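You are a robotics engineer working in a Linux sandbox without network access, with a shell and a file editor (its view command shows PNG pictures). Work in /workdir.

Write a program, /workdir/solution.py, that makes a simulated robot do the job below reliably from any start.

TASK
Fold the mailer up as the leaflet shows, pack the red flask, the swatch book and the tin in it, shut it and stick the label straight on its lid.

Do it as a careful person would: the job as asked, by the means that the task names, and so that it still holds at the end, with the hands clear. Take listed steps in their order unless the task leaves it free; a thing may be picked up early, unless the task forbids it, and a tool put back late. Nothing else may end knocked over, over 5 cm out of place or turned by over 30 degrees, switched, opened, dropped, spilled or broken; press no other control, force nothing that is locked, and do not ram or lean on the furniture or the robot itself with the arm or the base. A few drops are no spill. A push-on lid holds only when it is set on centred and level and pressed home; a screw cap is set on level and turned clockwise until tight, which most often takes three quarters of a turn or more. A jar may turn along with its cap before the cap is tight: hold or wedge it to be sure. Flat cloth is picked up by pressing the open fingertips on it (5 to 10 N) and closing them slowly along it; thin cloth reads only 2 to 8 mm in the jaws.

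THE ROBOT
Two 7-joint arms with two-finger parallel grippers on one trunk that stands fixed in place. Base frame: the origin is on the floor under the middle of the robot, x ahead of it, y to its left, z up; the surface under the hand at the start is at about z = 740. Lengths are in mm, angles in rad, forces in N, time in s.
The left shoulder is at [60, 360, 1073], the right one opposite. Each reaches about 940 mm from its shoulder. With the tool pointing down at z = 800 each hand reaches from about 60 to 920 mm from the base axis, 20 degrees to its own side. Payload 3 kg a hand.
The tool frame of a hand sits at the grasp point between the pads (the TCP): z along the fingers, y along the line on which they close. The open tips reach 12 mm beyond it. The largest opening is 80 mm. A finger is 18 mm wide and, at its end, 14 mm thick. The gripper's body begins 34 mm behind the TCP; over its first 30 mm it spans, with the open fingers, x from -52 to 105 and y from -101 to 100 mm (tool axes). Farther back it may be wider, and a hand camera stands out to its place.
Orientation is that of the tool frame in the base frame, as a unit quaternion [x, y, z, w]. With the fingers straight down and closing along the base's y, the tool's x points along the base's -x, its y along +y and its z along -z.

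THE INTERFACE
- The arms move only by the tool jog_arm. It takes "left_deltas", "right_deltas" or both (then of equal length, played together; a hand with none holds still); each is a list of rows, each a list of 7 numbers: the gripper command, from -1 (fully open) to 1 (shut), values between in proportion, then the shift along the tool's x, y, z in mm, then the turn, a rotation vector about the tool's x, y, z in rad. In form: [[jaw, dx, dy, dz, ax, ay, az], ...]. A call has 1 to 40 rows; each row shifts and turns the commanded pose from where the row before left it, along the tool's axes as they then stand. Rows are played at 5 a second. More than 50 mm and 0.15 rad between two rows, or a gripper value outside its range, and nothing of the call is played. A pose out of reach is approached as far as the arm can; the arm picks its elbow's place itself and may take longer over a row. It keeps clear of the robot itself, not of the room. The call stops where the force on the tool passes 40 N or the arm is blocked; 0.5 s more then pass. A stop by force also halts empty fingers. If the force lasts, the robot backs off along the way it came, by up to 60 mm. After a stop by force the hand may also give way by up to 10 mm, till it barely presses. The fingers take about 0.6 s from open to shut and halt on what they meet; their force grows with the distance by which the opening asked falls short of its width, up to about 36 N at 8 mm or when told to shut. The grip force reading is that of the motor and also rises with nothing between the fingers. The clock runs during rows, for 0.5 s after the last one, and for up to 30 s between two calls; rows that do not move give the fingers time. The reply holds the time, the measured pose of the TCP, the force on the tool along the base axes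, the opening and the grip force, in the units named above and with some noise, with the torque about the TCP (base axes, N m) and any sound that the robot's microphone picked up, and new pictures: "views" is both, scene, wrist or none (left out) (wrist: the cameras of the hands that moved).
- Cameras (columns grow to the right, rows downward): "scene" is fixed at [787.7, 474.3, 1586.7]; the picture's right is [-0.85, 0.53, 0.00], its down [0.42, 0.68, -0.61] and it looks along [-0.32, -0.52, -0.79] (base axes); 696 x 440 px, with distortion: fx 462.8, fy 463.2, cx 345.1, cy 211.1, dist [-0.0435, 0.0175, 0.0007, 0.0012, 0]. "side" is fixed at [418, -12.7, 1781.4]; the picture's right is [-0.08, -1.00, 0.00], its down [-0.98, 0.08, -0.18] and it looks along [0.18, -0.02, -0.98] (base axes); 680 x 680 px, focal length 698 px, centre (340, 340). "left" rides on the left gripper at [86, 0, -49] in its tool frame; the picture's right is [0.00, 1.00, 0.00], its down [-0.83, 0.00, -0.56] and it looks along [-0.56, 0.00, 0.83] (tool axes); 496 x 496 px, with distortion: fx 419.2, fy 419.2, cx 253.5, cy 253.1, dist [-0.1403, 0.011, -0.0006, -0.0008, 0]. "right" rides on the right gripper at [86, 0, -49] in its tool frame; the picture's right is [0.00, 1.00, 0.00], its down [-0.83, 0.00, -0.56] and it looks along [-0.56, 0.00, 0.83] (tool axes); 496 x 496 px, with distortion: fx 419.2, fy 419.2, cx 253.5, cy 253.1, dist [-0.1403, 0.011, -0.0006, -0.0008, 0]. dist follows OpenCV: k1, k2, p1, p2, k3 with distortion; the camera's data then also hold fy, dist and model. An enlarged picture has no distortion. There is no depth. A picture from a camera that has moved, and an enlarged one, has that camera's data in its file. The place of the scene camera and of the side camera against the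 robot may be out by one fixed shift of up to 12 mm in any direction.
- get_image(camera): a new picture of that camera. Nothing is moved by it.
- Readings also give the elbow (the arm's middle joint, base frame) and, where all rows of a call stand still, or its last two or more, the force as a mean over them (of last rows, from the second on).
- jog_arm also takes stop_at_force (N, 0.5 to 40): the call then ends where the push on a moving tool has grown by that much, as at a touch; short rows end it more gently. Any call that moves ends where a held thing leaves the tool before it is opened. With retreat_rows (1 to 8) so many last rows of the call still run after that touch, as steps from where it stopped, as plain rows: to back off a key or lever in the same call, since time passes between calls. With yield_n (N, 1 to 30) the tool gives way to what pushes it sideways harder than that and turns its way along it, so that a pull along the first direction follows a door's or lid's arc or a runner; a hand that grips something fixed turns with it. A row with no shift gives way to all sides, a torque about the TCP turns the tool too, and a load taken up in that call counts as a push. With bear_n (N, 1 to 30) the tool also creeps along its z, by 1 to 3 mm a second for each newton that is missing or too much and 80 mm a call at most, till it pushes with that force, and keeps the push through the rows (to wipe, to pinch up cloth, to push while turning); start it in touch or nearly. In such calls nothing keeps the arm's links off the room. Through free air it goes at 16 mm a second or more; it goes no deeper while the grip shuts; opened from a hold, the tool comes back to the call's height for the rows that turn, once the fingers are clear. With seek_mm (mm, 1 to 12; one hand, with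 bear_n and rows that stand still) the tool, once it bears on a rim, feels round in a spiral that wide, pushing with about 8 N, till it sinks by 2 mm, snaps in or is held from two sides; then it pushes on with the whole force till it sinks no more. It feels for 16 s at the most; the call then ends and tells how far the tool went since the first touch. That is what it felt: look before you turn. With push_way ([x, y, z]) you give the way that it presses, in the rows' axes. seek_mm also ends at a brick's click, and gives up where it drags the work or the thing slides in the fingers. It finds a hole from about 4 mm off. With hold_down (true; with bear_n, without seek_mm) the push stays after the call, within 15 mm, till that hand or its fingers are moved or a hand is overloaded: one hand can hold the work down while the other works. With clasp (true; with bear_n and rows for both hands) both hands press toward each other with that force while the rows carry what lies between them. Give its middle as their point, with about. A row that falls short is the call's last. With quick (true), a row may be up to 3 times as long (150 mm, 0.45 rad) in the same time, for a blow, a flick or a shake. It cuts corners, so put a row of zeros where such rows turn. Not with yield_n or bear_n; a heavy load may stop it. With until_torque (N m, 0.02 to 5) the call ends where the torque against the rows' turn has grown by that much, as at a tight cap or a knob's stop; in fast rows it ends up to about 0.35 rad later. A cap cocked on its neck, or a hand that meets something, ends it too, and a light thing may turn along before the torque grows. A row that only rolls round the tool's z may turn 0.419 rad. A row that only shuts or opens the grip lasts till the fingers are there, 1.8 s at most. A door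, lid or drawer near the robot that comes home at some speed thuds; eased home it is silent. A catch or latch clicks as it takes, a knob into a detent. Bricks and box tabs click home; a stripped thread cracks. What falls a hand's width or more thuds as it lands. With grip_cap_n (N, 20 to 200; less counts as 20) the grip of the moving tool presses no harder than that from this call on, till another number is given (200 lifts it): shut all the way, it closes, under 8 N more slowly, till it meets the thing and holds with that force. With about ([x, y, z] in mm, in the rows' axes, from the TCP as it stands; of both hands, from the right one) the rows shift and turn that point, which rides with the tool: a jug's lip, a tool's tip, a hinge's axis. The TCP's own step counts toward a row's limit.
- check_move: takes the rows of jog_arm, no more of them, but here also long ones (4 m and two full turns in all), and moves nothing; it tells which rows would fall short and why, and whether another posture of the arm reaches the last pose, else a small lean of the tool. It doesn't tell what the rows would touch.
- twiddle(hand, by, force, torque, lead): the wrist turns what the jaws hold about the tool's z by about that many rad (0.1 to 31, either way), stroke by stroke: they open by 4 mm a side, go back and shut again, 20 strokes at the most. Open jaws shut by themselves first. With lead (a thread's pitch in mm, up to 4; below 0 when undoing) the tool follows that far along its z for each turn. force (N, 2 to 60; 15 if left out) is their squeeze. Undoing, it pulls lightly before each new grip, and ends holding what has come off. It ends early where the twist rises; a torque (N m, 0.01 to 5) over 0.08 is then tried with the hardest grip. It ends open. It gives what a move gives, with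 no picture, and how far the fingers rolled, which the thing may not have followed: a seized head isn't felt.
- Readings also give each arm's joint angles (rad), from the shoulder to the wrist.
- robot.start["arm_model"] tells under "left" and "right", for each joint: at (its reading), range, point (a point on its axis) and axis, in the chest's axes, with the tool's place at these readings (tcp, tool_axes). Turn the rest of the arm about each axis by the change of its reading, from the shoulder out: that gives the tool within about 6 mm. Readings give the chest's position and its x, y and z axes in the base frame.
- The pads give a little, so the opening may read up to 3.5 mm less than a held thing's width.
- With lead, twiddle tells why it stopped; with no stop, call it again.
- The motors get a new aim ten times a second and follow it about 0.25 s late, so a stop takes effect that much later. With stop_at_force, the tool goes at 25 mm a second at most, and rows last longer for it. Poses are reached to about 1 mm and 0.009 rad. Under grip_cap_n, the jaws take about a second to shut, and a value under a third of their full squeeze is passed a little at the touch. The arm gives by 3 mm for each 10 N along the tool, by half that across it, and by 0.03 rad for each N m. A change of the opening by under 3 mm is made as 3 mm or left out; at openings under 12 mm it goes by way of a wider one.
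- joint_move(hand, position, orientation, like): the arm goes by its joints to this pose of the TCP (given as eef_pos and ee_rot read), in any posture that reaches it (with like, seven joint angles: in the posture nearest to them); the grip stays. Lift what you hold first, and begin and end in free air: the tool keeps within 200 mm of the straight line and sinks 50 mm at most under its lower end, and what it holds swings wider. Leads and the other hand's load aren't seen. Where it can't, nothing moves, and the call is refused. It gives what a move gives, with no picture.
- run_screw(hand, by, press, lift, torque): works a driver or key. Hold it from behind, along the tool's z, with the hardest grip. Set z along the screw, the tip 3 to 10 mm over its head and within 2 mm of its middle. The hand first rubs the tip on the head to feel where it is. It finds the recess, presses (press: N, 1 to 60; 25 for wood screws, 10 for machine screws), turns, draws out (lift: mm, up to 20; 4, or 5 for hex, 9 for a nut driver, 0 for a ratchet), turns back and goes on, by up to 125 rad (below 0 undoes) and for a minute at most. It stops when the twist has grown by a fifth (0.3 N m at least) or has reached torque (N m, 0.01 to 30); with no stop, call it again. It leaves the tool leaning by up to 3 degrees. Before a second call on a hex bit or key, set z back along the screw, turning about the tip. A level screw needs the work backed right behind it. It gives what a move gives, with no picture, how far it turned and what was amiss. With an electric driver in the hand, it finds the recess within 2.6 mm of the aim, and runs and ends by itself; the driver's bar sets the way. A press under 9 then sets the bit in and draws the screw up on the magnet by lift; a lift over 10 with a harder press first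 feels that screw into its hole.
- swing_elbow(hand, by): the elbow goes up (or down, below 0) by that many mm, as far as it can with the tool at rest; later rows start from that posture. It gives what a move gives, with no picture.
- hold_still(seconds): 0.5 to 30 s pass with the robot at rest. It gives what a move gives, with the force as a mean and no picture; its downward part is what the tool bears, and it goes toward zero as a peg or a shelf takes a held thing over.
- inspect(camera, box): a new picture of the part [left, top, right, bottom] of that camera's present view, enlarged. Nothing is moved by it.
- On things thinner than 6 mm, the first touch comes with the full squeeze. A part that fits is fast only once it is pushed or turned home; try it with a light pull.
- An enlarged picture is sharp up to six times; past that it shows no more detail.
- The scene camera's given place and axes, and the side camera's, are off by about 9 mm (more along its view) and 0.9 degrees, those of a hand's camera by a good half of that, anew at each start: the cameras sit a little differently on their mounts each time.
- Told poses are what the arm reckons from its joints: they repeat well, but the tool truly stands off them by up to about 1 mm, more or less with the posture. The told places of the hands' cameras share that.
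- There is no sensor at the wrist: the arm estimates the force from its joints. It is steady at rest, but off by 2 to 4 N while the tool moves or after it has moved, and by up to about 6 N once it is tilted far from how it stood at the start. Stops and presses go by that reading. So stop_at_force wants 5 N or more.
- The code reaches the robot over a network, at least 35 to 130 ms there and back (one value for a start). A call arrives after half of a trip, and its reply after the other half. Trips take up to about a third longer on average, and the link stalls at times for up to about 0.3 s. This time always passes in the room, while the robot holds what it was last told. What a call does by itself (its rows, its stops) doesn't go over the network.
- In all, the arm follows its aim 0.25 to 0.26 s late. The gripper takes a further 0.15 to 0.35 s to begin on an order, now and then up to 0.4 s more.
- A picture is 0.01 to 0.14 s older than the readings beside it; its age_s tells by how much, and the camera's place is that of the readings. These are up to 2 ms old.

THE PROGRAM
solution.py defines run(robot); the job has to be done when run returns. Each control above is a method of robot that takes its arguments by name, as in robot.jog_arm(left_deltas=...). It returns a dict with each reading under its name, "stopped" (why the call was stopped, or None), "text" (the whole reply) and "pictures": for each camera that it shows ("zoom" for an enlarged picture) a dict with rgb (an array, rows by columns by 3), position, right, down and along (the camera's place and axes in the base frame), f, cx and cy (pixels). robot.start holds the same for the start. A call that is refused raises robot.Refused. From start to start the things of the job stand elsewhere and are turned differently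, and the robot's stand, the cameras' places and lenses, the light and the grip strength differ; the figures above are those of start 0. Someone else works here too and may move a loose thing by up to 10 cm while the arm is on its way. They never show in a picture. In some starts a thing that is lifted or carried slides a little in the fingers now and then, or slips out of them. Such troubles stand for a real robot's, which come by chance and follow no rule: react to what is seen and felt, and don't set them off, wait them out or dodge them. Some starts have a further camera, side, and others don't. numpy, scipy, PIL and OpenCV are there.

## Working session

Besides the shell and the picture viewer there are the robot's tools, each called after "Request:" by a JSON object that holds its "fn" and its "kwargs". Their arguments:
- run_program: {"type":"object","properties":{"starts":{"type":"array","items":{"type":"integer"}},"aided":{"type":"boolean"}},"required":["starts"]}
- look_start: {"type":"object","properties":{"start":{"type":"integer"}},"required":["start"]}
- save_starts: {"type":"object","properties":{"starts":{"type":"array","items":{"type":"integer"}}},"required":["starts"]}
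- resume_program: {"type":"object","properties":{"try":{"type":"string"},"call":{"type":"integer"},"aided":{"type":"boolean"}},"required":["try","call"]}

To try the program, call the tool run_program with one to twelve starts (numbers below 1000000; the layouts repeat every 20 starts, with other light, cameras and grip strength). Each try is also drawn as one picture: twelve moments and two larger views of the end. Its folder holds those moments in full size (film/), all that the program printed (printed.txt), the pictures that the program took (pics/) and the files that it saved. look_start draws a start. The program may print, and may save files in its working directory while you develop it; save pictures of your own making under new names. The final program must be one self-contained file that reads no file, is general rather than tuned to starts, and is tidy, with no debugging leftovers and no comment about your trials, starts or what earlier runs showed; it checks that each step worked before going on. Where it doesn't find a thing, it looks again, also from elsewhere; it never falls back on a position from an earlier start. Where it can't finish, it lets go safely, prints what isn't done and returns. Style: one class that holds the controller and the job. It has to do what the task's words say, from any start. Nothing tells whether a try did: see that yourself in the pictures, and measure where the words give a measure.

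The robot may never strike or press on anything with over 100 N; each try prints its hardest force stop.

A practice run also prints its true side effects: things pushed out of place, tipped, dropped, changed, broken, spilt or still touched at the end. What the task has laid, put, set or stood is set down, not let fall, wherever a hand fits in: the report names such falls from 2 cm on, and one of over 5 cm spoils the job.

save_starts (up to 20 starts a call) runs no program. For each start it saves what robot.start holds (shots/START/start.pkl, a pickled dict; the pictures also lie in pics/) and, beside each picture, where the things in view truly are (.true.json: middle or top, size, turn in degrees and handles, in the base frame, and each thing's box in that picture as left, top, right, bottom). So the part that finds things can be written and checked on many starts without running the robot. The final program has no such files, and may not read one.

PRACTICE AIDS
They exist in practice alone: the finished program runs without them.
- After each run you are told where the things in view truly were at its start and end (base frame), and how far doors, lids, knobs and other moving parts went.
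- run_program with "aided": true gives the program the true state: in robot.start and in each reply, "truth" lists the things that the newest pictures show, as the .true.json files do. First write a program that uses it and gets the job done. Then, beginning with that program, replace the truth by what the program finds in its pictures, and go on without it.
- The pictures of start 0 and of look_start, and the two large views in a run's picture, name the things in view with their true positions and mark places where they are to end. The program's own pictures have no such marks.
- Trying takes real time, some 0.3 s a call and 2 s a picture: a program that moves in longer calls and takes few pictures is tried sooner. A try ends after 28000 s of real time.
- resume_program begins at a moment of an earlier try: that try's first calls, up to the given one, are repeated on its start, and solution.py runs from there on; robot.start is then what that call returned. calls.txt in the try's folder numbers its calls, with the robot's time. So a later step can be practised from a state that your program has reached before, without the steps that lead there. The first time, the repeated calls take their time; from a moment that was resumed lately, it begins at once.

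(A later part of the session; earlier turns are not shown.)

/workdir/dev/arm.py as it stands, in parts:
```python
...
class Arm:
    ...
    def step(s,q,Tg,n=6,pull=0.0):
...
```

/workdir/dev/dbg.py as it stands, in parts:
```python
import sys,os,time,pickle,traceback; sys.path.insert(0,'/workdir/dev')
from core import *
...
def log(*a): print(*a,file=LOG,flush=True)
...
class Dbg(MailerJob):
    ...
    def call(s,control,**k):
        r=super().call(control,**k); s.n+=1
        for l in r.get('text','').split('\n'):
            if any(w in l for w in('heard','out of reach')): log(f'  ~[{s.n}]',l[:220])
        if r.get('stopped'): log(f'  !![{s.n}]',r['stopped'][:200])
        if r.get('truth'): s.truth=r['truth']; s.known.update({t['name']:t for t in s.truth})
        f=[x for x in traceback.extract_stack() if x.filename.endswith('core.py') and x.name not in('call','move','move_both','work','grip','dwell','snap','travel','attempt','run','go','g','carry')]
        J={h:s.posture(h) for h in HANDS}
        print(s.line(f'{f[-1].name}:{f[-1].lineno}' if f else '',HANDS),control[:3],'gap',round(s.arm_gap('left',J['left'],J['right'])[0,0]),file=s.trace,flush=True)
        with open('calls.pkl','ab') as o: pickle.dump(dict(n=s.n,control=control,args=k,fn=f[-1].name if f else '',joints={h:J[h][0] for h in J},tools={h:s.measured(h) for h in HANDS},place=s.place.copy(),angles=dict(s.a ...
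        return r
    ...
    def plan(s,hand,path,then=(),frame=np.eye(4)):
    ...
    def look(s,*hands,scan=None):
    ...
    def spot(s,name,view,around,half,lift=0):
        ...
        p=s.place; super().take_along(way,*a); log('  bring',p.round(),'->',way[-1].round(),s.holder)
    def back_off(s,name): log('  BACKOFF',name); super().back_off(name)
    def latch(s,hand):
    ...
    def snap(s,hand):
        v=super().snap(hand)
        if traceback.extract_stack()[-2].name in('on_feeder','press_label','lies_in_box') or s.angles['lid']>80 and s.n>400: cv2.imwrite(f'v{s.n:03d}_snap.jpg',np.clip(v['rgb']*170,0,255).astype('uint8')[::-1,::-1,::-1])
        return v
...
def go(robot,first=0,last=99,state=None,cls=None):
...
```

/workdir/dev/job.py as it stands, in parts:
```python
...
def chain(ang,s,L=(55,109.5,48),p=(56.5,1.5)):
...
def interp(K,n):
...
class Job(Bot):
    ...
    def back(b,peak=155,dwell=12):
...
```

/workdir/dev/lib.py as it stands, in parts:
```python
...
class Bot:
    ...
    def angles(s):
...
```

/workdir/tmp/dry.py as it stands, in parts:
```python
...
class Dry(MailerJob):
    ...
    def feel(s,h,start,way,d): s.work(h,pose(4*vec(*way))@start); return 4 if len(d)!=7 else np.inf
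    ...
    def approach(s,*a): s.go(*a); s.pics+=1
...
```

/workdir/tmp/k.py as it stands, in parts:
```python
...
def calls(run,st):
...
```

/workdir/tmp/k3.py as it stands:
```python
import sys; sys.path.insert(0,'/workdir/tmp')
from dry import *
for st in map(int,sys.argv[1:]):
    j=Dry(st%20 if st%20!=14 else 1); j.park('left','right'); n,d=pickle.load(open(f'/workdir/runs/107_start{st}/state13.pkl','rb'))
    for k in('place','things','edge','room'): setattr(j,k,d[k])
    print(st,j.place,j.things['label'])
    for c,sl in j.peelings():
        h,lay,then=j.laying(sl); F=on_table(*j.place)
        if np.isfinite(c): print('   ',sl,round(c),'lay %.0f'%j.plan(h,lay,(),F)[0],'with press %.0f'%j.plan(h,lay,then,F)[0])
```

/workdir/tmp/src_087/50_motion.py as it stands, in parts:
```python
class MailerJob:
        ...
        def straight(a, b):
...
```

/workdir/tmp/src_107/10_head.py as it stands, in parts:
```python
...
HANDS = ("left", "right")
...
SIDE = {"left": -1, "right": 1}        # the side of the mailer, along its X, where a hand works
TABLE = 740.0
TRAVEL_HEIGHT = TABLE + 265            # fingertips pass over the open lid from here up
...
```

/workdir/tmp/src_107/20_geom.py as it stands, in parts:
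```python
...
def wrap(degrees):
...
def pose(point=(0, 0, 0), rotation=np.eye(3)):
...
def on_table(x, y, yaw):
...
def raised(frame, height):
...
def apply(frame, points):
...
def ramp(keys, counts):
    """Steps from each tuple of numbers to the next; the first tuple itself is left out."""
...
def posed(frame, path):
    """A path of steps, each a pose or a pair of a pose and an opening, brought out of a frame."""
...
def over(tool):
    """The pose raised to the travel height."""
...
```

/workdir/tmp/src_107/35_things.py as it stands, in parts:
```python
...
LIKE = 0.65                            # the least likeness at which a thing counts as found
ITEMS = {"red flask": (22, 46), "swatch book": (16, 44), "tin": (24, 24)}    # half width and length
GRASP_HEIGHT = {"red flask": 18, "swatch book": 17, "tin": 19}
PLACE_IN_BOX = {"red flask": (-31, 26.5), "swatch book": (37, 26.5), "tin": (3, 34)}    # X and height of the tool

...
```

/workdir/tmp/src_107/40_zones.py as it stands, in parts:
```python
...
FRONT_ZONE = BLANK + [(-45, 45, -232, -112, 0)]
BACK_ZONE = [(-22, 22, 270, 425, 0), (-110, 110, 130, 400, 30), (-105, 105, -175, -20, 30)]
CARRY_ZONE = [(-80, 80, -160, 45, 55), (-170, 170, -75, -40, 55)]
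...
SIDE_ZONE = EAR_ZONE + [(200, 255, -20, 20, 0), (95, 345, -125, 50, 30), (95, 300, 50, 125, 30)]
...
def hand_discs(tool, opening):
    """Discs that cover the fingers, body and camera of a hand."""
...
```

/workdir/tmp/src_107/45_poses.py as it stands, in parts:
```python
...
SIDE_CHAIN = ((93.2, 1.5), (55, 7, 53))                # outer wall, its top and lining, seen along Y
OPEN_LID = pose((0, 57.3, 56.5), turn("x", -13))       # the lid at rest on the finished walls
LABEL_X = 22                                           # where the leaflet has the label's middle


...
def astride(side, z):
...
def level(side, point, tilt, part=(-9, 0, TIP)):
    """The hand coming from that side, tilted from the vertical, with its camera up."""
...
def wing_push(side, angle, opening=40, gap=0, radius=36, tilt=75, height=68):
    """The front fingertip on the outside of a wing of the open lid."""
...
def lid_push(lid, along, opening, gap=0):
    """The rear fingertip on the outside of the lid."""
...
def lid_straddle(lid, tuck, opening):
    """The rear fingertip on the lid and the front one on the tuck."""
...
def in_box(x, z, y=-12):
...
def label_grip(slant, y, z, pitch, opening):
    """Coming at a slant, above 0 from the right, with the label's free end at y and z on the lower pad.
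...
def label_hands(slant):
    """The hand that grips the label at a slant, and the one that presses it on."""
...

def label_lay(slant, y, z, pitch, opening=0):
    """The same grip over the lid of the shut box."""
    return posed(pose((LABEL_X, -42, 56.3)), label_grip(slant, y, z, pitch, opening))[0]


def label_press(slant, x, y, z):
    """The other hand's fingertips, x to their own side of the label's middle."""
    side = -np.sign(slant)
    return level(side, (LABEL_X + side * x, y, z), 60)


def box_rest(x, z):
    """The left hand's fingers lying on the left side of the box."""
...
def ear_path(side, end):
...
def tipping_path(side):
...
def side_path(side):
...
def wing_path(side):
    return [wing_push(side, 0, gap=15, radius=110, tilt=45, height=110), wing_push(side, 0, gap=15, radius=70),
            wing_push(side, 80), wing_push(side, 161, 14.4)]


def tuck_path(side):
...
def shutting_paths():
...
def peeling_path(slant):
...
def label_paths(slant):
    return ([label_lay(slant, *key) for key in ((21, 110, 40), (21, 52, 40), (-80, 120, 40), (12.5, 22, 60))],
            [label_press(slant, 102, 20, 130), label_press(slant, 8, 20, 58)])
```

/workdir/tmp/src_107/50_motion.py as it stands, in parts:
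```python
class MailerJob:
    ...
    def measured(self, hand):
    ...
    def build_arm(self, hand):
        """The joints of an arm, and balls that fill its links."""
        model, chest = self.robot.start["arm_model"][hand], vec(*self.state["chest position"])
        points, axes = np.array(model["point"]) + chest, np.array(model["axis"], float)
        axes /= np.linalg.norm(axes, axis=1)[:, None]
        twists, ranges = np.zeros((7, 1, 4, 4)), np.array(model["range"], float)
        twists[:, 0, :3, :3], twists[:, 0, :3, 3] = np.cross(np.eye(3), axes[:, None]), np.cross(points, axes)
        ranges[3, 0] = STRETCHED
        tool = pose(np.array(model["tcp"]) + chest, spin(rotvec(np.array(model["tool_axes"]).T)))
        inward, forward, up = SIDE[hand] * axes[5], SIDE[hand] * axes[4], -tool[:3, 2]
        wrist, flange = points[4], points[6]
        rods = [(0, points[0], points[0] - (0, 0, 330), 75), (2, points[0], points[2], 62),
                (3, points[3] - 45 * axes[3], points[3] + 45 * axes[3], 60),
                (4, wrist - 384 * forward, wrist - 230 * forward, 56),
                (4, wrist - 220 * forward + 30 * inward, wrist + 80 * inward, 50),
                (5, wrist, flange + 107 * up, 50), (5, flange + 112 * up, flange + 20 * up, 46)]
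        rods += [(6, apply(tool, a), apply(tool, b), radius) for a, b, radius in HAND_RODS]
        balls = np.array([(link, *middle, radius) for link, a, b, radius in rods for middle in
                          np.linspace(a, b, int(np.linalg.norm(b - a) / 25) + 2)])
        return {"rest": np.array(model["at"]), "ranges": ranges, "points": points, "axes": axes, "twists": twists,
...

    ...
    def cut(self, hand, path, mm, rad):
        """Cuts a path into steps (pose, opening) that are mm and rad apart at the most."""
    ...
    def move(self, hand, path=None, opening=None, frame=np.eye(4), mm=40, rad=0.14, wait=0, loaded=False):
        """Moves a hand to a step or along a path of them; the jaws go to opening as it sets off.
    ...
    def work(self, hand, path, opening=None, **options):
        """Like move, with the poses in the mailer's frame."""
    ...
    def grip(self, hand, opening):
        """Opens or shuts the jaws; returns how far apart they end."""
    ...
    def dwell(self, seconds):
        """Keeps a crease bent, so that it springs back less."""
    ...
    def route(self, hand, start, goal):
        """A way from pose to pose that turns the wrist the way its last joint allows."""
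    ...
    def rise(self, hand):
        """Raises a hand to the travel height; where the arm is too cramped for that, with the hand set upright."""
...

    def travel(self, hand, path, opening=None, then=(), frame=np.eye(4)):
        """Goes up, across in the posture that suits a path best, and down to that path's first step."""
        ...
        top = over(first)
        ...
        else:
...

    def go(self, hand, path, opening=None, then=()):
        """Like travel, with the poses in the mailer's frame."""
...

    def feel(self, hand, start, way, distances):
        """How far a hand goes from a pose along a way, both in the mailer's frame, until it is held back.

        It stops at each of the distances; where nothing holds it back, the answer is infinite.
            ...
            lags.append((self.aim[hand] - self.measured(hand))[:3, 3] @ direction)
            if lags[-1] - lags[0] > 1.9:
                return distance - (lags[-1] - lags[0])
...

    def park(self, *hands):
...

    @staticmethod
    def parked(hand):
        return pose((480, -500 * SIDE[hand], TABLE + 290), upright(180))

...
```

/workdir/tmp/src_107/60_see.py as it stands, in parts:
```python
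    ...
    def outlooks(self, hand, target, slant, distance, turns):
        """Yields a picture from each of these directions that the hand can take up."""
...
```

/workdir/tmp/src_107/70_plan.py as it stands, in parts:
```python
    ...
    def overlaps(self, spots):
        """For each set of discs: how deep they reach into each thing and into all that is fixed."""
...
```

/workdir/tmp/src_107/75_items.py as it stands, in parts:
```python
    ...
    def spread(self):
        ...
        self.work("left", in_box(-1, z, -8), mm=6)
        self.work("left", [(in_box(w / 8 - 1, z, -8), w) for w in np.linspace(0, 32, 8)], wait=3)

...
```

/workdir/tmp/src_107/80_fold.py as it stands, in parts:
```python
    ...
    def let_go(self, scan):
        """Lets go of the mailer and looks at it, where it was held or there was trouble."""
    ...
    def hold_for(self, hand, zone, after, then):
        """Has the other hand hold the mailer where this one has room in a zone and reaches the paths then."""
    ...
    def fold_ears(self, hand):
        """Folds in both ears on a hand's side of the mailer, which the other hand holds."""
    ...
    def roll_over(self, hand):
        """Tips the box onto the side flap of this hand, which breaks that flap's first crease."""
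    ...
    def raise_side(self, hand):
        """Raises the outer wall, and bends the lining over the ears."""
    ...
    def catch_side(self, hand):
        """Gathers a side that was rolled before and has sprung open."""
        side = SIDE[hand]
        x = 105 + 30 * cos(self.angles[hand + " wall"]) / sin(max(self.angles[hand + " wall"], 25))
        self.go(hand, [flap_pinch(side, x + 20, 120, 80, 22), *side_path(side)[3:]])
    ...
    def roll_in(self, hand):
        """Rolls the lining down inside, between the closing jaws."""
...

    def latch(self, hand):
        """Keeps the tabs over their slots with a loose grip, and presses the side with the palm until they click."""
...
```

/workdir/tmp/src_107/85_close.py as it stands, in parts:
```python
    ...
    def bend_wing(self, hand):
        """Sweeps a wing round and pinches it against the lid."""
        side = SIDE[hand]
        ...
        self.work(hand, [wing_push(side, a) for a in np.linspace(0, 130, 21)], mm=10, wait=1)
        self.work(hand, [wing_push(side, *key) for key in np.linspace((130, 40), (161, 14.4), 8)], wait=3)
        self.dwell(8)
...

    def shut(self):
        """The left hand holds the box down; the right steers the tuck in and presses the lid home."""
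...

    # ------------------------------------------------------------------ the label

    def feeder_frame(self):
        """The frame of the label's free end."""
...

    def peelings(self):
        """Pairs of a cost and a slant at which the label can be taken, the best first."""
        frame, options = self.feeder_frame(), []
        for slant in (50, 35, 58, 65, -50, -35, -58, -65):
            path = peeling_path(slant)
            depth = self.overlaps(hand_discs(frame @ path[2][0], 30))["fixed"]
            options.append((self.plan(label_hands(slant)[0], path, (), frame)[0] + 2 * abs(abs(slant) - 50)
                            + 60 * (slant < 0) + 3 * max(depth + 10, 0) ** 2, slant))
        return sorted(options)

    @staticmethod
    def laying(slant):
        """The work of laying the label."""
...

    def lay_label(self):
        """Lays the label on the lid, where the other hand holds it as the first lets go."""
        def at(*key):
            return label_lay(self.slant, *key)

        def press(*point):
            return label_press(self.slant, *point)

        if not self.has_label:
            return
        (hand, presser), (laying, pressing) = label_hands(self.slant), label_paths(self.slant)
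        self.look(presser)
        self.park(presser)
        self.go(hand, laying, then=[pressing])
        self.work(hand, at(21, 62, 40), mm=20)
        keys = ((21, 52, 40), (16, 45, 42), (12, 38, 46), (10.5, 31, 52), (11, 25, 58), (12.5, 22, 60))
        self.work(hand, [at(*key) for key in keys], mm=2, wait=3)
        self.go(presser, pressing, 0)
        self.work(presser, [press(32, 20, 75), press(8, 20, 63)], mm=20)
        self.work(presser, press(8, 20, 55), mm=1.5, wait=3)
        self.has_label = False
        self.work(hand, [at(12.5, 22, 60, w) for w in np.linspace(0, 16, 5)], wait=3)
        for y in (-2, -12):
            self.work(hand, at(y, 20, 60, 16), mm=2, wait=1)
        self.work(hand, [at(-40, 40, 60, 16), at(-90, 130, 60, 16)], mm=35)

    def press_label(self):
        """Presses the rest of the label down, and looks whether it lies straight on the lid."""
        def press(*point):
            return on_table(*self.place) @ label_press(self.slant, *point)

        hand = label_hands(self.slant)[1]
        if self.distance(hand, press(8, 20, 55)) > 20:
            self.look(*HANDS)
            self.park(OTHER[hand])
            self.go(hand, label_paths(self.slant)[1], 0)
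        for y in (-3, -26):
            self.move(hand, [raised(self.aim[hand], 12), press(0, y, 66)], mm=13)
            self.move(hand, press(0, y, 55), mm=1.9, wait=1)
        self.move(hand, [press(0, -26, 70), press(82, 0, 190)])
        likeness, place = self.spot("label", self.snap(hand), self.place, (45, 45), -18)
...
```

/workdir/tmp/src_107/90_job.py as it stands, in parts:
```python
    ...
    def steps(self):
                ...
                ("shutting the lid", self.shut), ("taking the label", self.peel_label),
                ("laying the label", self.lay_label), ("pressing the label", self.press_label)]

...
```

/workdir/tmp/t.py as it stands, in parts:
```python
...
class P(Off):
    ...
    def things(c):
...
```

```bash
cd /workdir; grep -E "spot\[(45|18|19|9)" runs/107_start{29,32,34}/log.txt | cut -c1-150; python - <<'EOF'
import sys; sys.path.insert(0,'tmp')
from k import *
for st,a,b,n in ((29,446,456,'tin'),(32,182,192,'tin'),(34,92,100,None)):
    for c in calls(107,st):
        if a<=c['n']<=b: print(st,c['n'],c['fn'],{k:(v['centre'],v['tilt']) for k,v in c['known'].items() if k==n or n is None and k in ITEMS})
EOF
dev/T 107 34 50 58 fr,err | cut -c1-140; sed -n 1,14p runs/107_start34/log.txt | cut -c1-200
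```

```text
runs/107_start29/log.txt:  spot[450] tin 0.82 [611.5 351.5   0. ] [0.5 0.5]
runs/107_start32/log.txt:  spot[185] tin 0.77 [327.  326.5   0. ] [-2.  -0.5]
runs/107_start32/log.txt:  spot[195] tin 0.31 [362.  360.5   0. ] [-20.   -8.5]
runs/107_start32/log.txt:  spot[458] red flask 0.83 [461.8  91.2 267.5] [0.8 0.2]
runs/107_start32/log.txt:  spot[458] red flask 0.8 [460.3  89.7 268. ] [-0.7 -1.3]
runs/107_start34/log.txt:  spot[93] tin 0.82 [362.  209.5   0. ] [ 0.  -0.5]
29 446 park {'tin': ([611.0, 351.0, 749.0], 0)}
29 447 park {'tin': ([611.0, 351.0, 749.0], 0)}
29 448 pick_up {'tin': ([611.0, 351.0, 749.0], 0)}
29 449 pick_up {'tin': ([611.0, 351.0, 749.0], 0)}
29 450 pick_up {'tin': ([611.0, 351.0, 749.0], 0)}
29 451 pick_up {'tin': ([584.0, 306.0, 749.0], 0)}
29 452 pick_up {'tin': ([583.0, 306.0, 749.0], 0)}
29 453  {'tin': ([583.0, 306.0, 749.0], 0)}
29 454 withdraw {'tin': ([583.0, 305.0, 749.0], 0)}
29 455 withdraw {'tin': ([583.0, 305.0, 749.0], 0)}
29 456 rise {'tin': ([583.0, 305.0, 749.0], 0)}
32 182 park {'tin': ([329.0, 327.0, 749.0], 0)}
32 183 pick_up {'tin': ([329.0, 327.0, 749.0], 0)}
32 184 pick_up {'tin': ([329.0, 327.0, 749.0], 0)}
32 185 pick_up {'tin': ([329.0, 327.0, 749.0], 0)}
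32 186 pick_up {'tin': ([374.0, 363.0, 749.0], 0)}
32 187 pick_up {'tin': ([382.0, 369.0, 749.0], 0)}
32 188 pick_up {'tin': ([382.0, 369.0, 749.0], 0)}
32 189 make_room {'tin': ([382.0, 369.0, 749.0], 0)}
32 190 withdraw {'tin': ([382.0, 369.0, 749.0], 0)}
32 191 rise {'tin': ([382.0, 369.0, 749.0], 0)}
32 192 park {'tin': ([382.0, 369.0, 749.0], 0)}
34 92 pick_up {'red flask': ([250.0, 207.0, 749.0], 0), 'swatch book': ([314.0, 291.0, 748.0], 0), 'tin': ([362.0, 210.0, 749.0], 0)}
34 93 pick_up {'red flask': ([250.0, 207.0, 749.0], 0), 'swatch book': ([314.0, 291.0, 748.0], 0), 'tin': ([362.0, 210.0, 749.0], 0)}
34 94 pick_up {'red flask': ([250.0, 207.0, 749.0], 0), 'swatch book': ([314.0, 291.0, 748.0], 0), 'tin': ([362.0, 210.0, 749.0], 0)}
34 95 pick_up {'red flask': ([250.0, 207.0, 749.0], 0), 'swatch book': ([314.0, 291.0, 748.0], 0), 'tin': ([362.0, 210.0, 749.0], 0)}
34 96 pick_up {'red flask': ([250.0, 207.0, 749.0], 0), 'swatch book': ([314.0, 291.0, 748.0], 0), 'tin': ([362.0, 210.0, 749.0], 0)}
34 97 pick_up {'red flask': ([250.0, 207.0, 749.0], 0), 'swatch book': ([314.0, 291.0, 748.0], 0), 'tin': ([362.0, 209.0, 775.0], 0)}
34 98 put_aside {'red flask': ([250.0, 207.0, 749.0], 0), 'swatch book': ([314.0, 291.0, 748.0], 0), 'tin': ([417.0, 277.0, 749.0], 0)}
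34 99 make_room {'red flask': ([250.0, 207.0, 749.0], 0), 'swatch book': ([314.0, 291.0, 748.0], 0), 'tin': ([417.0, 277.0, 749.0], 0)}
34 100 withdraw {'red flask': ([250.0, 207.0, 749.0], 0), 'swatch book': ([314.0, 291.0, 748.0], 0), 'tin': ([417.0, 277.0, 749.0], 0)}
[50] fold_front:1494 l:[28 -145 56] F[-1 -5 1] o78 r:[27 50 18] F[2 8 24] o80 fr=44 err [-1.4 3.7 0.4] g 131
[51] fold_front:1495 l:[28 -147 53] F[1 1 0] o80 r:[27 50 18] F[0 1 2] o80 fr=19 err [-1.4 3.7 0.4] g 132
[52] l:[28 -147 53] F[1 1 0] o80 r:[27 50 18] F[0 1 2] o80 fr=19 err [-1.4 3.7 0.4] get gap 132
[53] withdraw:894 l:[28 -147 53] F[2 1 1] o80 r:[27 50 18] F[0 1 2] o80 fr=19 err [-1.4 3.7 0.4] g 132
[54] withdraw:896 l:[28 -146 83] F[0 0 0] o80 r:[27 50 18] F[0 1 2] o80 fr=19 err [-1.4 3.7 0.4] g 130
[55] withdraw:894 l:[28 -146 83] F[0 0 0] o80 r:[27 50 18] F[0 1 2] o80 fr=19 err [-1.4 3.7 0.4] g 129
[56] withdraw:896 l:[28 -146 83] F[0 0 0] o80 r:[27 65 44] F[0 2 2] o80 fr=19 err [-1.4 3.7 0.4] g 145
[57] rise:836 r:[27 65 43] F[0 1 1] o80 fr=19 err [-1.4 3.7 0.4] g 138
[58] park:881 r:[27 65 44] F[0 1 1] o80 fr=19 err [-1.4 3.7 0.4] joi gap 505
travel left strain 4 off 1.0 0.005 [-0.4 -0.3 0.1 2.5 0. 0.9 -0.3]
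== 0 finding the things (call 0, t=0, 01:50)
== 1 the front wall (call 16, t=25, 01:50)
[20] t=37 look q=0.93  |  err [-0.1 -0.2  0.4]
  front ('left', 28) [1. 0. 0.] [ 0. -0. -1.]
  edge [0.5 0.5]
  !![51] stopped in row 3 (right hand): the force on the tool passed its limit at 40 N (the readings are from after the stop); the commanded pose is now the measured one
[51] t=84 TROUBLE stopped in row 3 (right hand): the force on the tool passed its limit at 40 N (t l:[  28 -147   53] F[1 1 0] o80 r:[27 50 18] F[0 1 2] o80 | fr=19 err [-1.4  3.7  0.4]
== 1 the front wall (call 60, t=101, 01:52)
[64] t=105 look q=0.93  | fr=19 err [-0.5  0.2  0.4]
  front ('left', 28) [-1.  0. -0.] [ 0. -0. -1.]
[88] t=161 look q=0.94  | fr=82 err [-0.  -0.4  0.3]
== 2 the back wall (call 88, t=161, 01:54)
  back ('left', array([428., -28., -26.])) 4
  spot[93] tin 0.82 [362.  209.5   0. ] [ 0.  -0.5]
```

```bash
cd /workdir; cat > tmp/e1.py <<'EOF'
import sys; sys.path.insert(0,'/workdir/dev'); from ed import *
# zones, arm model
sub('40','BACK_ZONE = [(-22, 22, 270, 425, 0),','BACK_ZONE = [(-22, 22, 110, 425, 0),')
sub('50','points[0] - (0, 0, 330), 75)','points[0] - (0, 0, 330), 110)')
# label poses
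sub('45','''LABEL_X = 22                                           # where the leaflet has the label's middle
''','')
sub('45','''def label_lay(slant, y, z, pitch, opening=0):
    """The same grip over the lid of the shut box."""
    return posed(pose((LABEL_X, -42, 56.3)), label_grip(slant, y, z, pitch, opening))[0]


def label_press(slant, x, y, z):
    """The other hand's fingertips, x to their own side of the label's middle."""
    side = -np.sign(slant)
    return level(side, (LABEL_X + side * x, y, z), 60)
''','''def label_x(slant):
    """Where the label goes: as in the leaflet, or farther out where the hand needs the room."""
    return 37 if slant > 55 else 22


def label_lay(slant, y, z, pitch, opening=0):
    """The same grip over the lid of the shut box."""
    return posed(pose((label_x(slant), -42, 56.3)), label_grip(slant, y, z, pitch, opening))[0]


def label_press(slant, x, y, z, tilt=52):
    """The other hand's fingertips, x to their own side of the label's middle."""
    side = -np.sign(slant)
    return level(side, (label_x(slant) + side * x, y, z), tilt)
''')
sub('45','[label_press(slant, 102, 20, 130), label_press(slant, 8, 20, 58)])','''[label_press(slant, 102, 20, 130), label_press(slant, 16, 20, 58), label_press(slant, 0, -26, 58, 40)])''')
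sub('45','wing_push(side, 80), wing_push(side, 161, 14.4)]','wing_push(side, 80), wing_push(side, 161, 14.4)]')
cut('85','    def peelings(self):','    @staticmethod\n    def laying','''    def peelings(self):
        """Pairs of a cost and a slant at which the label can be taken, the best first."""
        frame, options = self.feeder_frame(), []
        for slant, cost in ((50, 0), (43, 20), (58, 30), (65, 150), (-50, 20), (-43, 40)):
            path = peeling_path(slant)
            spots = hand_discs(frame @ path[2][0], 30)
            depth = self.overlaps(spots[spots[:, 2] < 90])["fixed"]
            cost += self.plan(label_hands(slant)[0], path, (), frame)[0] + 3 * max(depth + 10, 0) ** 2
            options.append((cost, slant))
        return sorted(options)

''')
cut('85','    def lay_label(self):',None,'''    def lay_label(self):
        """Lays the label on the lid, where the other hand holds it as the first lets go."""
        def at(*key):
            return label_lay(self.slant, *key)

        def press(*point):
            return label_press(self.slant, *point)

        (hand, presser), (laying, pressing) = label_hands(self.slant), label_paths(self.slant)
        self.look(presser)
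        self.park(presser)
        self.go(hand, laying, then=[pressing])
        self.work(hand, at(21, 62, 40), mm=20)
        keys = ((21, 52, 40), (16, 45, 42), (12, 38, 46), (10.5, 31, 52), (11, 25, 58), (12.5, 22, 60))
        self.work(hand, [at(*key) for key in keys], mm=2, wait=3)
        self.go(presser, pressing, 0)
        self.work(presser, [press(40, 20, 75), press(16, 20, 63)], mm=20)
        self.work(presser, press(16, 20, 53.5), mm=1.5, wait=3)
        self.work(hand, [at(12.5, 22, 60, w) for w in np.linspace(0, 16, 5)], wait=3)
        for y in (-2, -12):
            self.work(hand, at(y, 20, 60, 16), mm=2, wait=1)
        self.work(hand, [at(-40, 40, 60, 16), at(-90, 130, 60, 16)], mm=35)
        for y in (26, 0, -26):
            self.move(presser, [raised(self.aim[presser], 12), on_table(*self.place) @ press(0, y, 64, 40)], mm=13)
            self.work(presser, press(0, y, 52.5, 40), mm=2, wait=1)
        self.work(presser, [press(0, -26, 70, 40), press(82, 0, 190, 60)])

    def has_straight_label(self):
        """Looks whether the label lies on the lid, and straight."""
        hand, target = label_hands(self.slant)[1], apply(on_table(*self.place), (label_x(self.slant), 0, 57))
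        for view in itertools.chain([self.snap(hand)], self.outlooks(hand, target, 15, 280, (60, 100))):
            likeness, place = self.spot("label", view, target, (35, 35), -18)
            if likeness > LIKE - 0.2 and abs(wrap(2 * (place[2] - self.place[2]))) < 20:
                return True
        return False

    def stick_label(self):
        self.lay_label()
        if not self.has_straight_label():
            raise RuntimeError("the label isn't straight on the lid")
''')
sub('90','''                ("laying the label", self.lay_label), ("pressing the label", self.press_label)]''','''                ("sticking the label on", self.stick_label)]''')
# travel by way of the parked pose
cut('50','    def travel(self','    def go(self','''    def swing(self, hand, goal, postures):
        """Takes a hand to a pose by its joints, in one of the first of these postures; tells whether it could."""
        for like in postures[:6:2]:
            with contextlib.suppress(self.robot.Refused):
                reply = self.call("joint_move", hand=hand, position=goal[:3, 3].tolist(), like=like.tolist(),
                                  orientation=Rotation.from_matrix(goal[:3, :3]).as_quat().tolist())
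                self.aim[hand], self.last_hand = goal, hand
                if reply["stopped"]:
                    self.aim = {h: self.measured(h) for h in HANDS}
                    raise RuntimeError(reply["stopped"])
                return True
        return False

    def travel(self, hand, path, opening=None, then=(), frame=np.eye(4)):
        """Goes up, across in the posture that suits a path best, and down to that path's first step."""
        postures, first = self.plan(hand, path, then, frame)[1], posed(frame, path)[0]
        postures = postures if len(postures) else self.plan(hand, [first])[1]
        first, opening = first if isinstance(first, tuple) else (first, opening)
        top, parked = over(first), self.parked(hand)
        self.rise(hand)
        if not (self.swing(hand, top, postures)
                or self.swing(hand, parked, self.plan(hand, [parked])[1]) and self.swing(hand, top, postures)):
            self.move(hand, self.route(hand, self.aim[hand], top), mm=48)
        if first[2, 3] < TRAVEL_HEIGHT or opening not in (None, self.jaws[hand]):
            self.move(hand, first, opening, mm=48)

''')
# spread, wings
sub('75','[(in_box(w / 8 - 1, z, -8), w) for w in np.linspace(0, 32, 8)]','[(in_box(w / 5 - 1, z, -8), w) for w in np.linspace(0, 28, 8)]')
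sub('35','"tin": (3, 34)}','"tin": (4.5, 34)}')
sub('85','''        side = SIDE[hand]
        self.go(hand, wing_path(side), then=[tuck_path(1)] * (hand == "left"))''','''        side, pinch = SIDE[hand], (158, 16.1) if hand == "left" else (161, 14.4)
        self.go(hand, wing_path(side), then=[tuck_path(1)] * (hand == "left"))''')
sub('85','np.linspace((130, 40), (161, 14.4), 8)','np.linspace((130, 40), pinch, 8)')
sub('85','"""Sweeps a wing round and pinches it against the lid."""','"""Sweeps a wing round and pinches it against the lid; the left one less, as it is held longer."""')
# shutting
cut('85','    def shut(self):','    # ------------------------------------------------------------------ the label','''    def swing_lid(self):
        """Swings the lid down and steers its tuck in behind the front wall."""
        lid = self.angles["lid"]
        self.work("right", lid_push(lid, 99, 80, 12))
        self.work("right", [lid_push(a, np.interp(a, (0, 48), (99, 95)), 80) for a in np.linspace(lid, 48, 16)]
                  + [lid_push(48, 95, 56)], mm=12, wait=3)
        keys = [(50, 66), (56, 90), (60, 109), (64, 114), (71, 109)]
        for pair, count in zip(zip(keys, keys[1:]), (5, 5, 3, 5)):
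            self.work("right", [lid_straddle(*key, 56) for key in ramp(pair, [count])], mm=5, wait=1)
        self.work("right", [lid_push(*key, 56) for key in ramp([(71, 52), (78, 62), (88, 62)], (5, 5))], mm=5, wait=2)

    def shut(self):
        """The left hand holds the box down; the right shuts the lid and presses it home."""
        scan, (resting, pushing) = {"lid": range(-20, 101, 10)}, shutting_paths()
        self.look(*HANDS, scan=scan)
        self.park("right")
        self.approach("left", resting, 60, [pushing])
        self.work("left", box_rest(91, 68))
        self.go("right", [raised(lid_push(self.angles["lid"], 99, 80, 12)[0], 70), *pushing[1:]], 80)
        self.work("left", box_rest(91, 52), mm=1.5, wait=2)
        if self.angles["lid"] < 72:
            self.swing_lid()
        front = lid_push(90, 90, 56)[0]
        self.work("right", [raised(np.linalg.inv(on_table(*self.place)) @ self.aim["right"], 20), raised(front, 32)], 56)
        sunk = self.feel("right", front, (0, 0, -1), range(-30, 10, 3), 8)
        self.dwell(5)
        self.work("right", raised(front, 70), mm=20)
        self.work("left", [box_rest(91, 70), box_rest(150, 100)], mm=15)
        self.angles.update(lid=90, tuck=90)
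        self.look("left", "right", scan=scan)
        if sunk < -4 or self.angles["lid"] < 84:
            raise RuntimeError("the lid isn't shut")

''')
sub('50','def feel(self, hand, start, way, distances):','def feel(self, hand, start, way, distances, give=1.9):')
sub('50','until it is held back.\n','until it is held back by give.\n')
sub('50','if lags[-1] - lags[0] > 1.9:','if lags[-1] - lags[0] > give:')
# latch
cut('80','    def latch(self, hand):',None,'''    def bear_down(self, hand):
        """Presses a rolled side down with the palm."""
        height = 24
        for _ in range(4):
            self.work(hand, astride(SIDE[hand], height), mm=1.5, wait=5)
            height -= (32 - np.linalg.norm(self.state[hand + "_contact_force"])) / 3
            height = max(height, self.measured(hand)[2, 3] - TABLE - 16)
        self.work(hand, astride(SIDE[hand], 31), mm=3)

    def latch(self, hand):
        """Keeps the tabs over their slots with a loose grip, presses until they click, and presses them home."""
        opening = 9.1
        for _ in range(10):
            self.work(hand, astride(SIDE[hand], 31), 14, mm=3, wait=2)
            if self.clicked:
                self.bear_down(hand)
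                break
            tight = self.grip(hand, opening) < 11 and self.state[hand + "_finger_force"] > 22
            opening += 0.3 if tight else -0.1
            if not tight:
                self.bear_down(hand)
        self.grip(hand, 34)
        self.work(hand, astride(SIDE[hand], 110), mm=25)

    def roll_side(self, hand):
        """Folds in the ears on a hand's side, and rolls the side over them."""
        side, (wall, top, lining) = SIDE[hand], (f"{hand} {part}" for part in ("wall", "top", "lining"))
        scan = {wall: range(0, 91, 10), top: range(0, 91, 15), lining: range(0, 121, 15)} if self.troubled else {}
        self.let_go(scan)
        self.hold_for(hand, SIDE_ZONE, tipping_path(side), [ear_path(side, -1) + ear_path(side, 1), side_path(side)])
        if self.angles[wall] < 15:
            self.fold_ears(hand)
            self.roll_over(hand)
        self.look(hand, scan=scan or {wall: range(10, 50, 10)})
        if self.angles[top] + self.angles[lining] < 50:
            self.raise_side(hand)
        else:
            self.catch_side(hand)
        self.angles.update({wall: 50, top: 40, lining: 70})
        self.roll_in(hand)

    def fold_side(self, hand):
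        self.clicked &= self.troubled
        if not self.clicked:
            self.roll_side(hand)
            self.latch(hand)
        if not self.clicked:
            raise RuntimeError(f"the {hand} side didn't latch")
        self.angles.update({f"{hand} {part}": angle for part, angle in LATCHED.items()}, back=88)
''')
sub('80','''tight = self.grip(hand, opening) < 11 and self.state[hand + "_finger_force"] > 22''','''self.move(hand, opening=opening, wait=5)
            tight = self.state[hand + "_finger_force"] > 22''')
sub('45','''OPEN_LID = ''','''LATCHED = {"wall": 90, "top": 86, "lining": 94, "front ear": 90, "back ear": 90}    # angles of a finished side
OPEN_LID = ''')
sub('/workdir/dev/dbg.py',"in('on_feeder','press_label','lies_in_box')","in('on_feeder','has_straight_label','lies_in_box')")
sub('/workdir/dev/dbg.py',"    def back_off(s,name):","""    def move(s,hand,path=None,opening=None,frame=np.eye(4),**k):
        super().move(hand,path,opening,frame,**k)
        f=traceback.extract_stack()[-2]
        if f.name=='pick_up' and k.get('mm')==20:
            name=sys._getframe(1).f_locals['name']; v=s.snap(hand); log('  low',name); s.spot(name,v,s.things[name],(30,30)); cv2.imwrite(f'v{s.n:03d}_low.jpg',np.clip(v['rgb']*170,0,255).astype('uint8')[::-1,::-1,::-1])
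    def swing(s,hand,goal,postures):
        r=super().swing(hand,goal,postures)
        if not r: log(f'  swing refused[{s.n}]',hand,len(postures),getattr(s,'refusal',''))
        return r
    def back_off(s,name):""")
sub('/workdir/dev/dbg.py',"        r=super().call(control,**k); s.n+=1\n","        try: r=super().call(control,**k); s.n+=1\n        except s.robot.Refused as e: s.refusal=str(e)[:200]; raise\n")
EOF
python tmp/e1.py; cat tmp/dry.py | head -70; python tmp/k3.py 23 24 32 33 36 25 26 28 29 31 34
```

```text
import sys; sys.path.insert(0,'/workdir/dev')
from core import *
import pickle,time,traceback
np.set_printoptions(precision=0,suppress=True,linewidth=200)
class Dry(MailerJob):
    tries=1
    def __init__(s,st):
        class R:
            start=pickle.load(open(f'/workdir/shots/{st%20}/start.pkl','rb'))
            class Refused(Exception): pass
            def check_move(**k): return {'text':''}
        super().__init__(R); s.place,s.things,s.edge,s.room=pickle.load(open(f'/workdir/tmp/map{st}.pkl','rb'))
        s.cmd=dict(s.aim); s.gaps={}; s.t=0; s.width=0; s.pics=0; s.calls=0
    def where(s):
        f=[x for x in traceback.extract_stack() if x.filename.endswith('core.py') and x.name not in('call','move','go','work','grip','dwell','snap','travel','attempt','run','approach','carry')]
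        return f[-1].name if f[-1].name not in('park',) or len(f)<2 else f[-2].name+'.park'
    def put(s,h,w):
        q,ok=s.follow(h,s.cmd[h],s.posture(h)); r=s.arms[h]['ranges']
        if not ok[0] or (q[0]<r[:,0]-(np.arange(7)==3)*.3).any() or (q[0]>r[:,1]).any(): s.gaps[w+' REACH '+h]=-99
        s.state[h+'_joint angles']=q[0]
        s.state[h+'_eef_pos']=s.cmd[h][:3,3]; s.state[h+'_ee_rot']=Rotation.from_matrix(s.cmd[h][:3,:3]).as_quat()
        s.gaps[w]=min(s.gaps.get(w,999),s.arm_gap('left',s.posture('left'),s.posture('right'))[0,0])
    def call(s,c,**k):
        s.calls+=1; w=s.where()
        if c=='hold_still': s.t+=k['seconds']
        if c=='joint_move':
            h=k['hand']; s.t+=3.5; s.cmd[h]=pose(k['position'],Rotation.from_quat(k['orientation']).as_matrix()); s.state[h+'_joint angles']=k['like']; s.put(h,w)
        if c!='jog_arm': return {'stopped':None,'text':''}
        s.t+=.7; h=next(iter(k))[:-7]
        for r in k[h+'_deltas']:
            s.t+=.2; assert np.linalg.norm(r[1:4])<=50 and np.linalg.norm(r[4:])<=.15
            s.cmd[h]=s.cmd[h]@pose(r[1:4],spin(r[4:])); s.put(h,w)
            s.state[h+'_opening']=max(40-40*r[0],s.width or 3)
        s.clicked=True
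        return {'stopped':None,'text':''}
    def plan(s,hand,path,then=(),frame=np.eye(4)):
        r=super().plan(hand,path,then,frame)
        if traceback.extract_stack()[-2].line.startswith('postures, first') and r[0]>80: s.gaps['strain '+s.where()]=-min(r[0],999)
        return r
    def survey(s): s.park(*HANDS)
    def snap(s,h): s.pics+=1; return 1
    def feel(s,h,start,way,d): s.work(h,pose(4*vec(*way))@start); return 4 if len(d)!=7 else np.inf
    def back_off(s,n): s.o.append('BACKOFF '+n); w=s.width; s.width=0; super().back_off(n); s.width=w
    def look(s,*hands,scan=None):
        points = placed(CORNERS, s.place, s.angles)
        target = (points.min(axis=0) + points.max(axis=0)) / 2 * (1, 1, 0.7) + (0, 0, 0.3 * TABLE)
        src=itertools.cycle([s.outlooks(h, target, 30, 440, (65, 125, 95, 30)) for h in hands]); v=[]
        for _ in range(4*len(hands)):
            v+=itertools.islice(next(src),1)
            if len(v)>1: return
        s.gaps['NO LOOK '+str(hands)]=-99
    def approach(s,*a): s.go(*a); s.pics+=1
    def spot(s,name,v,around,half,lift=0): return (0 if s.has_label and name=='label' else 1,s.things[name]) if name in s.things and not lift else (1,s.place)
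    def pick_up(s,n,o): s.width=2*ITEMS[n][0]; return super().pick_up(n,o)
    def put_aside(s,n,sp): super().put_aside(n,sp); s.width=0; s.o.append('aside '+n)
    def pack(s,n): super().pack(n); s.width=0
    def report(s,t): traceback.print_exc()
    def job(s,first=0,last=99):
        s.o=[]
        for i,(n,*f) in list(enumerate(s.steps()))[first:last+1]:
            s.gaps={}; s.attempt(*f); bad={k:round(v) for k,v in s.gaps.items() if v<20}
            s.o.append(f'{i}:{s.place}'*(i in(2,3,4,5,6))+(f' {i}{bad}' if bad else ''))
        return ' '.join(x for x in s.o if x)+f' slant {s.slant}'
if __name__=='__main__':
    for st in map(int,sys.argv[1:]):
        t=time.time(); j=Dry(st); print(st,j.job(),'| T',round(j.t),'pics',j.pics,'calls',j.calls,'cpu',round(time.time()-t),flush=True)
23 [ 547.   35. -101.] [ 455. -383.  306.]
    50 2 lay inf with press inf
    43 22 lay inf with press inf
    58 37 lay inf with press inf
    65 291 lay 147 with press 326
24 [533.  13. -93.] [ 509. -448.  298.]
    43 22 lay inf with press inf
    50 38 lay 186 with press 355
    58 174 lay 36 with press 210
    65 11711 lay 5 with press 184
32 [462.  60. -93.] [ 301. -288.  304.]
    58 171 lay inf with press inf
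    65 230 lay 113 with press 292
33 [539.  25. -94.] [ 556. -352.  247.]
    -50 24 lay 36 with press 204
    -43 44 lay 95 with press 262
    50 49 lay 207 with press 379
    43 64 lay inf with press inf
    58 65 lay 55 with press 229
    65 179 lay 5 with press 184
36 [484. 109. -85.] [ 537. -234.  239.]
    -50 24 lay inf with press inf
    -43 44 lay inf with press inf
    58 189 lay 59 with press 233
    65 256 lay 5 with press 185
25 [ 400.  119. -114.] [ 510. -330.  283.]
    50 2 lay 107 with press 277
    -50 25 lay inf with press inf
    43 31 lay 5 with press 173
    58 36 lay inf with press inf
    -43 44 lay inf with press inf
    65 178 lay inf with press inf
26 [ 485.   84. -106.] [ 320. -364.  259.]
28 [439. -95. -78.] [ 422. -436.  262.]
    58 94 lay inf with press inf
    50 134 lay 198 with press 369
    -43 305 lay inf with press inf
    -50 344 lay inf with press inf
    65 2365 lay 188 with press 365
29 [533.  60. -99.] [ 545. -384.  306.]
    50 2 lay inf with press inf
    43 22 lay inf with press inf
    58 37 lay inf with press inf
    -50 63 lay 7 with press 176
    65 179 lay 174 with press 353
    -43 186 lay 6 with press 172
31 [ 569.    2. -101.] [ 507. -382.  285.]
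    50 2 lay inf with press inf
    43 22 lay inf with press inf
    -50 25 lay 4 with press 174
    58 36 lay 168 with press 341
    -43 44 lay 7 with press 174
    65 190 lay 35 with press 214
34 [471.  61. -93.] [ 424. -335.  245.]
    -50 26 lay 117 with press 286
    -43 94 lay inf with press inf
```

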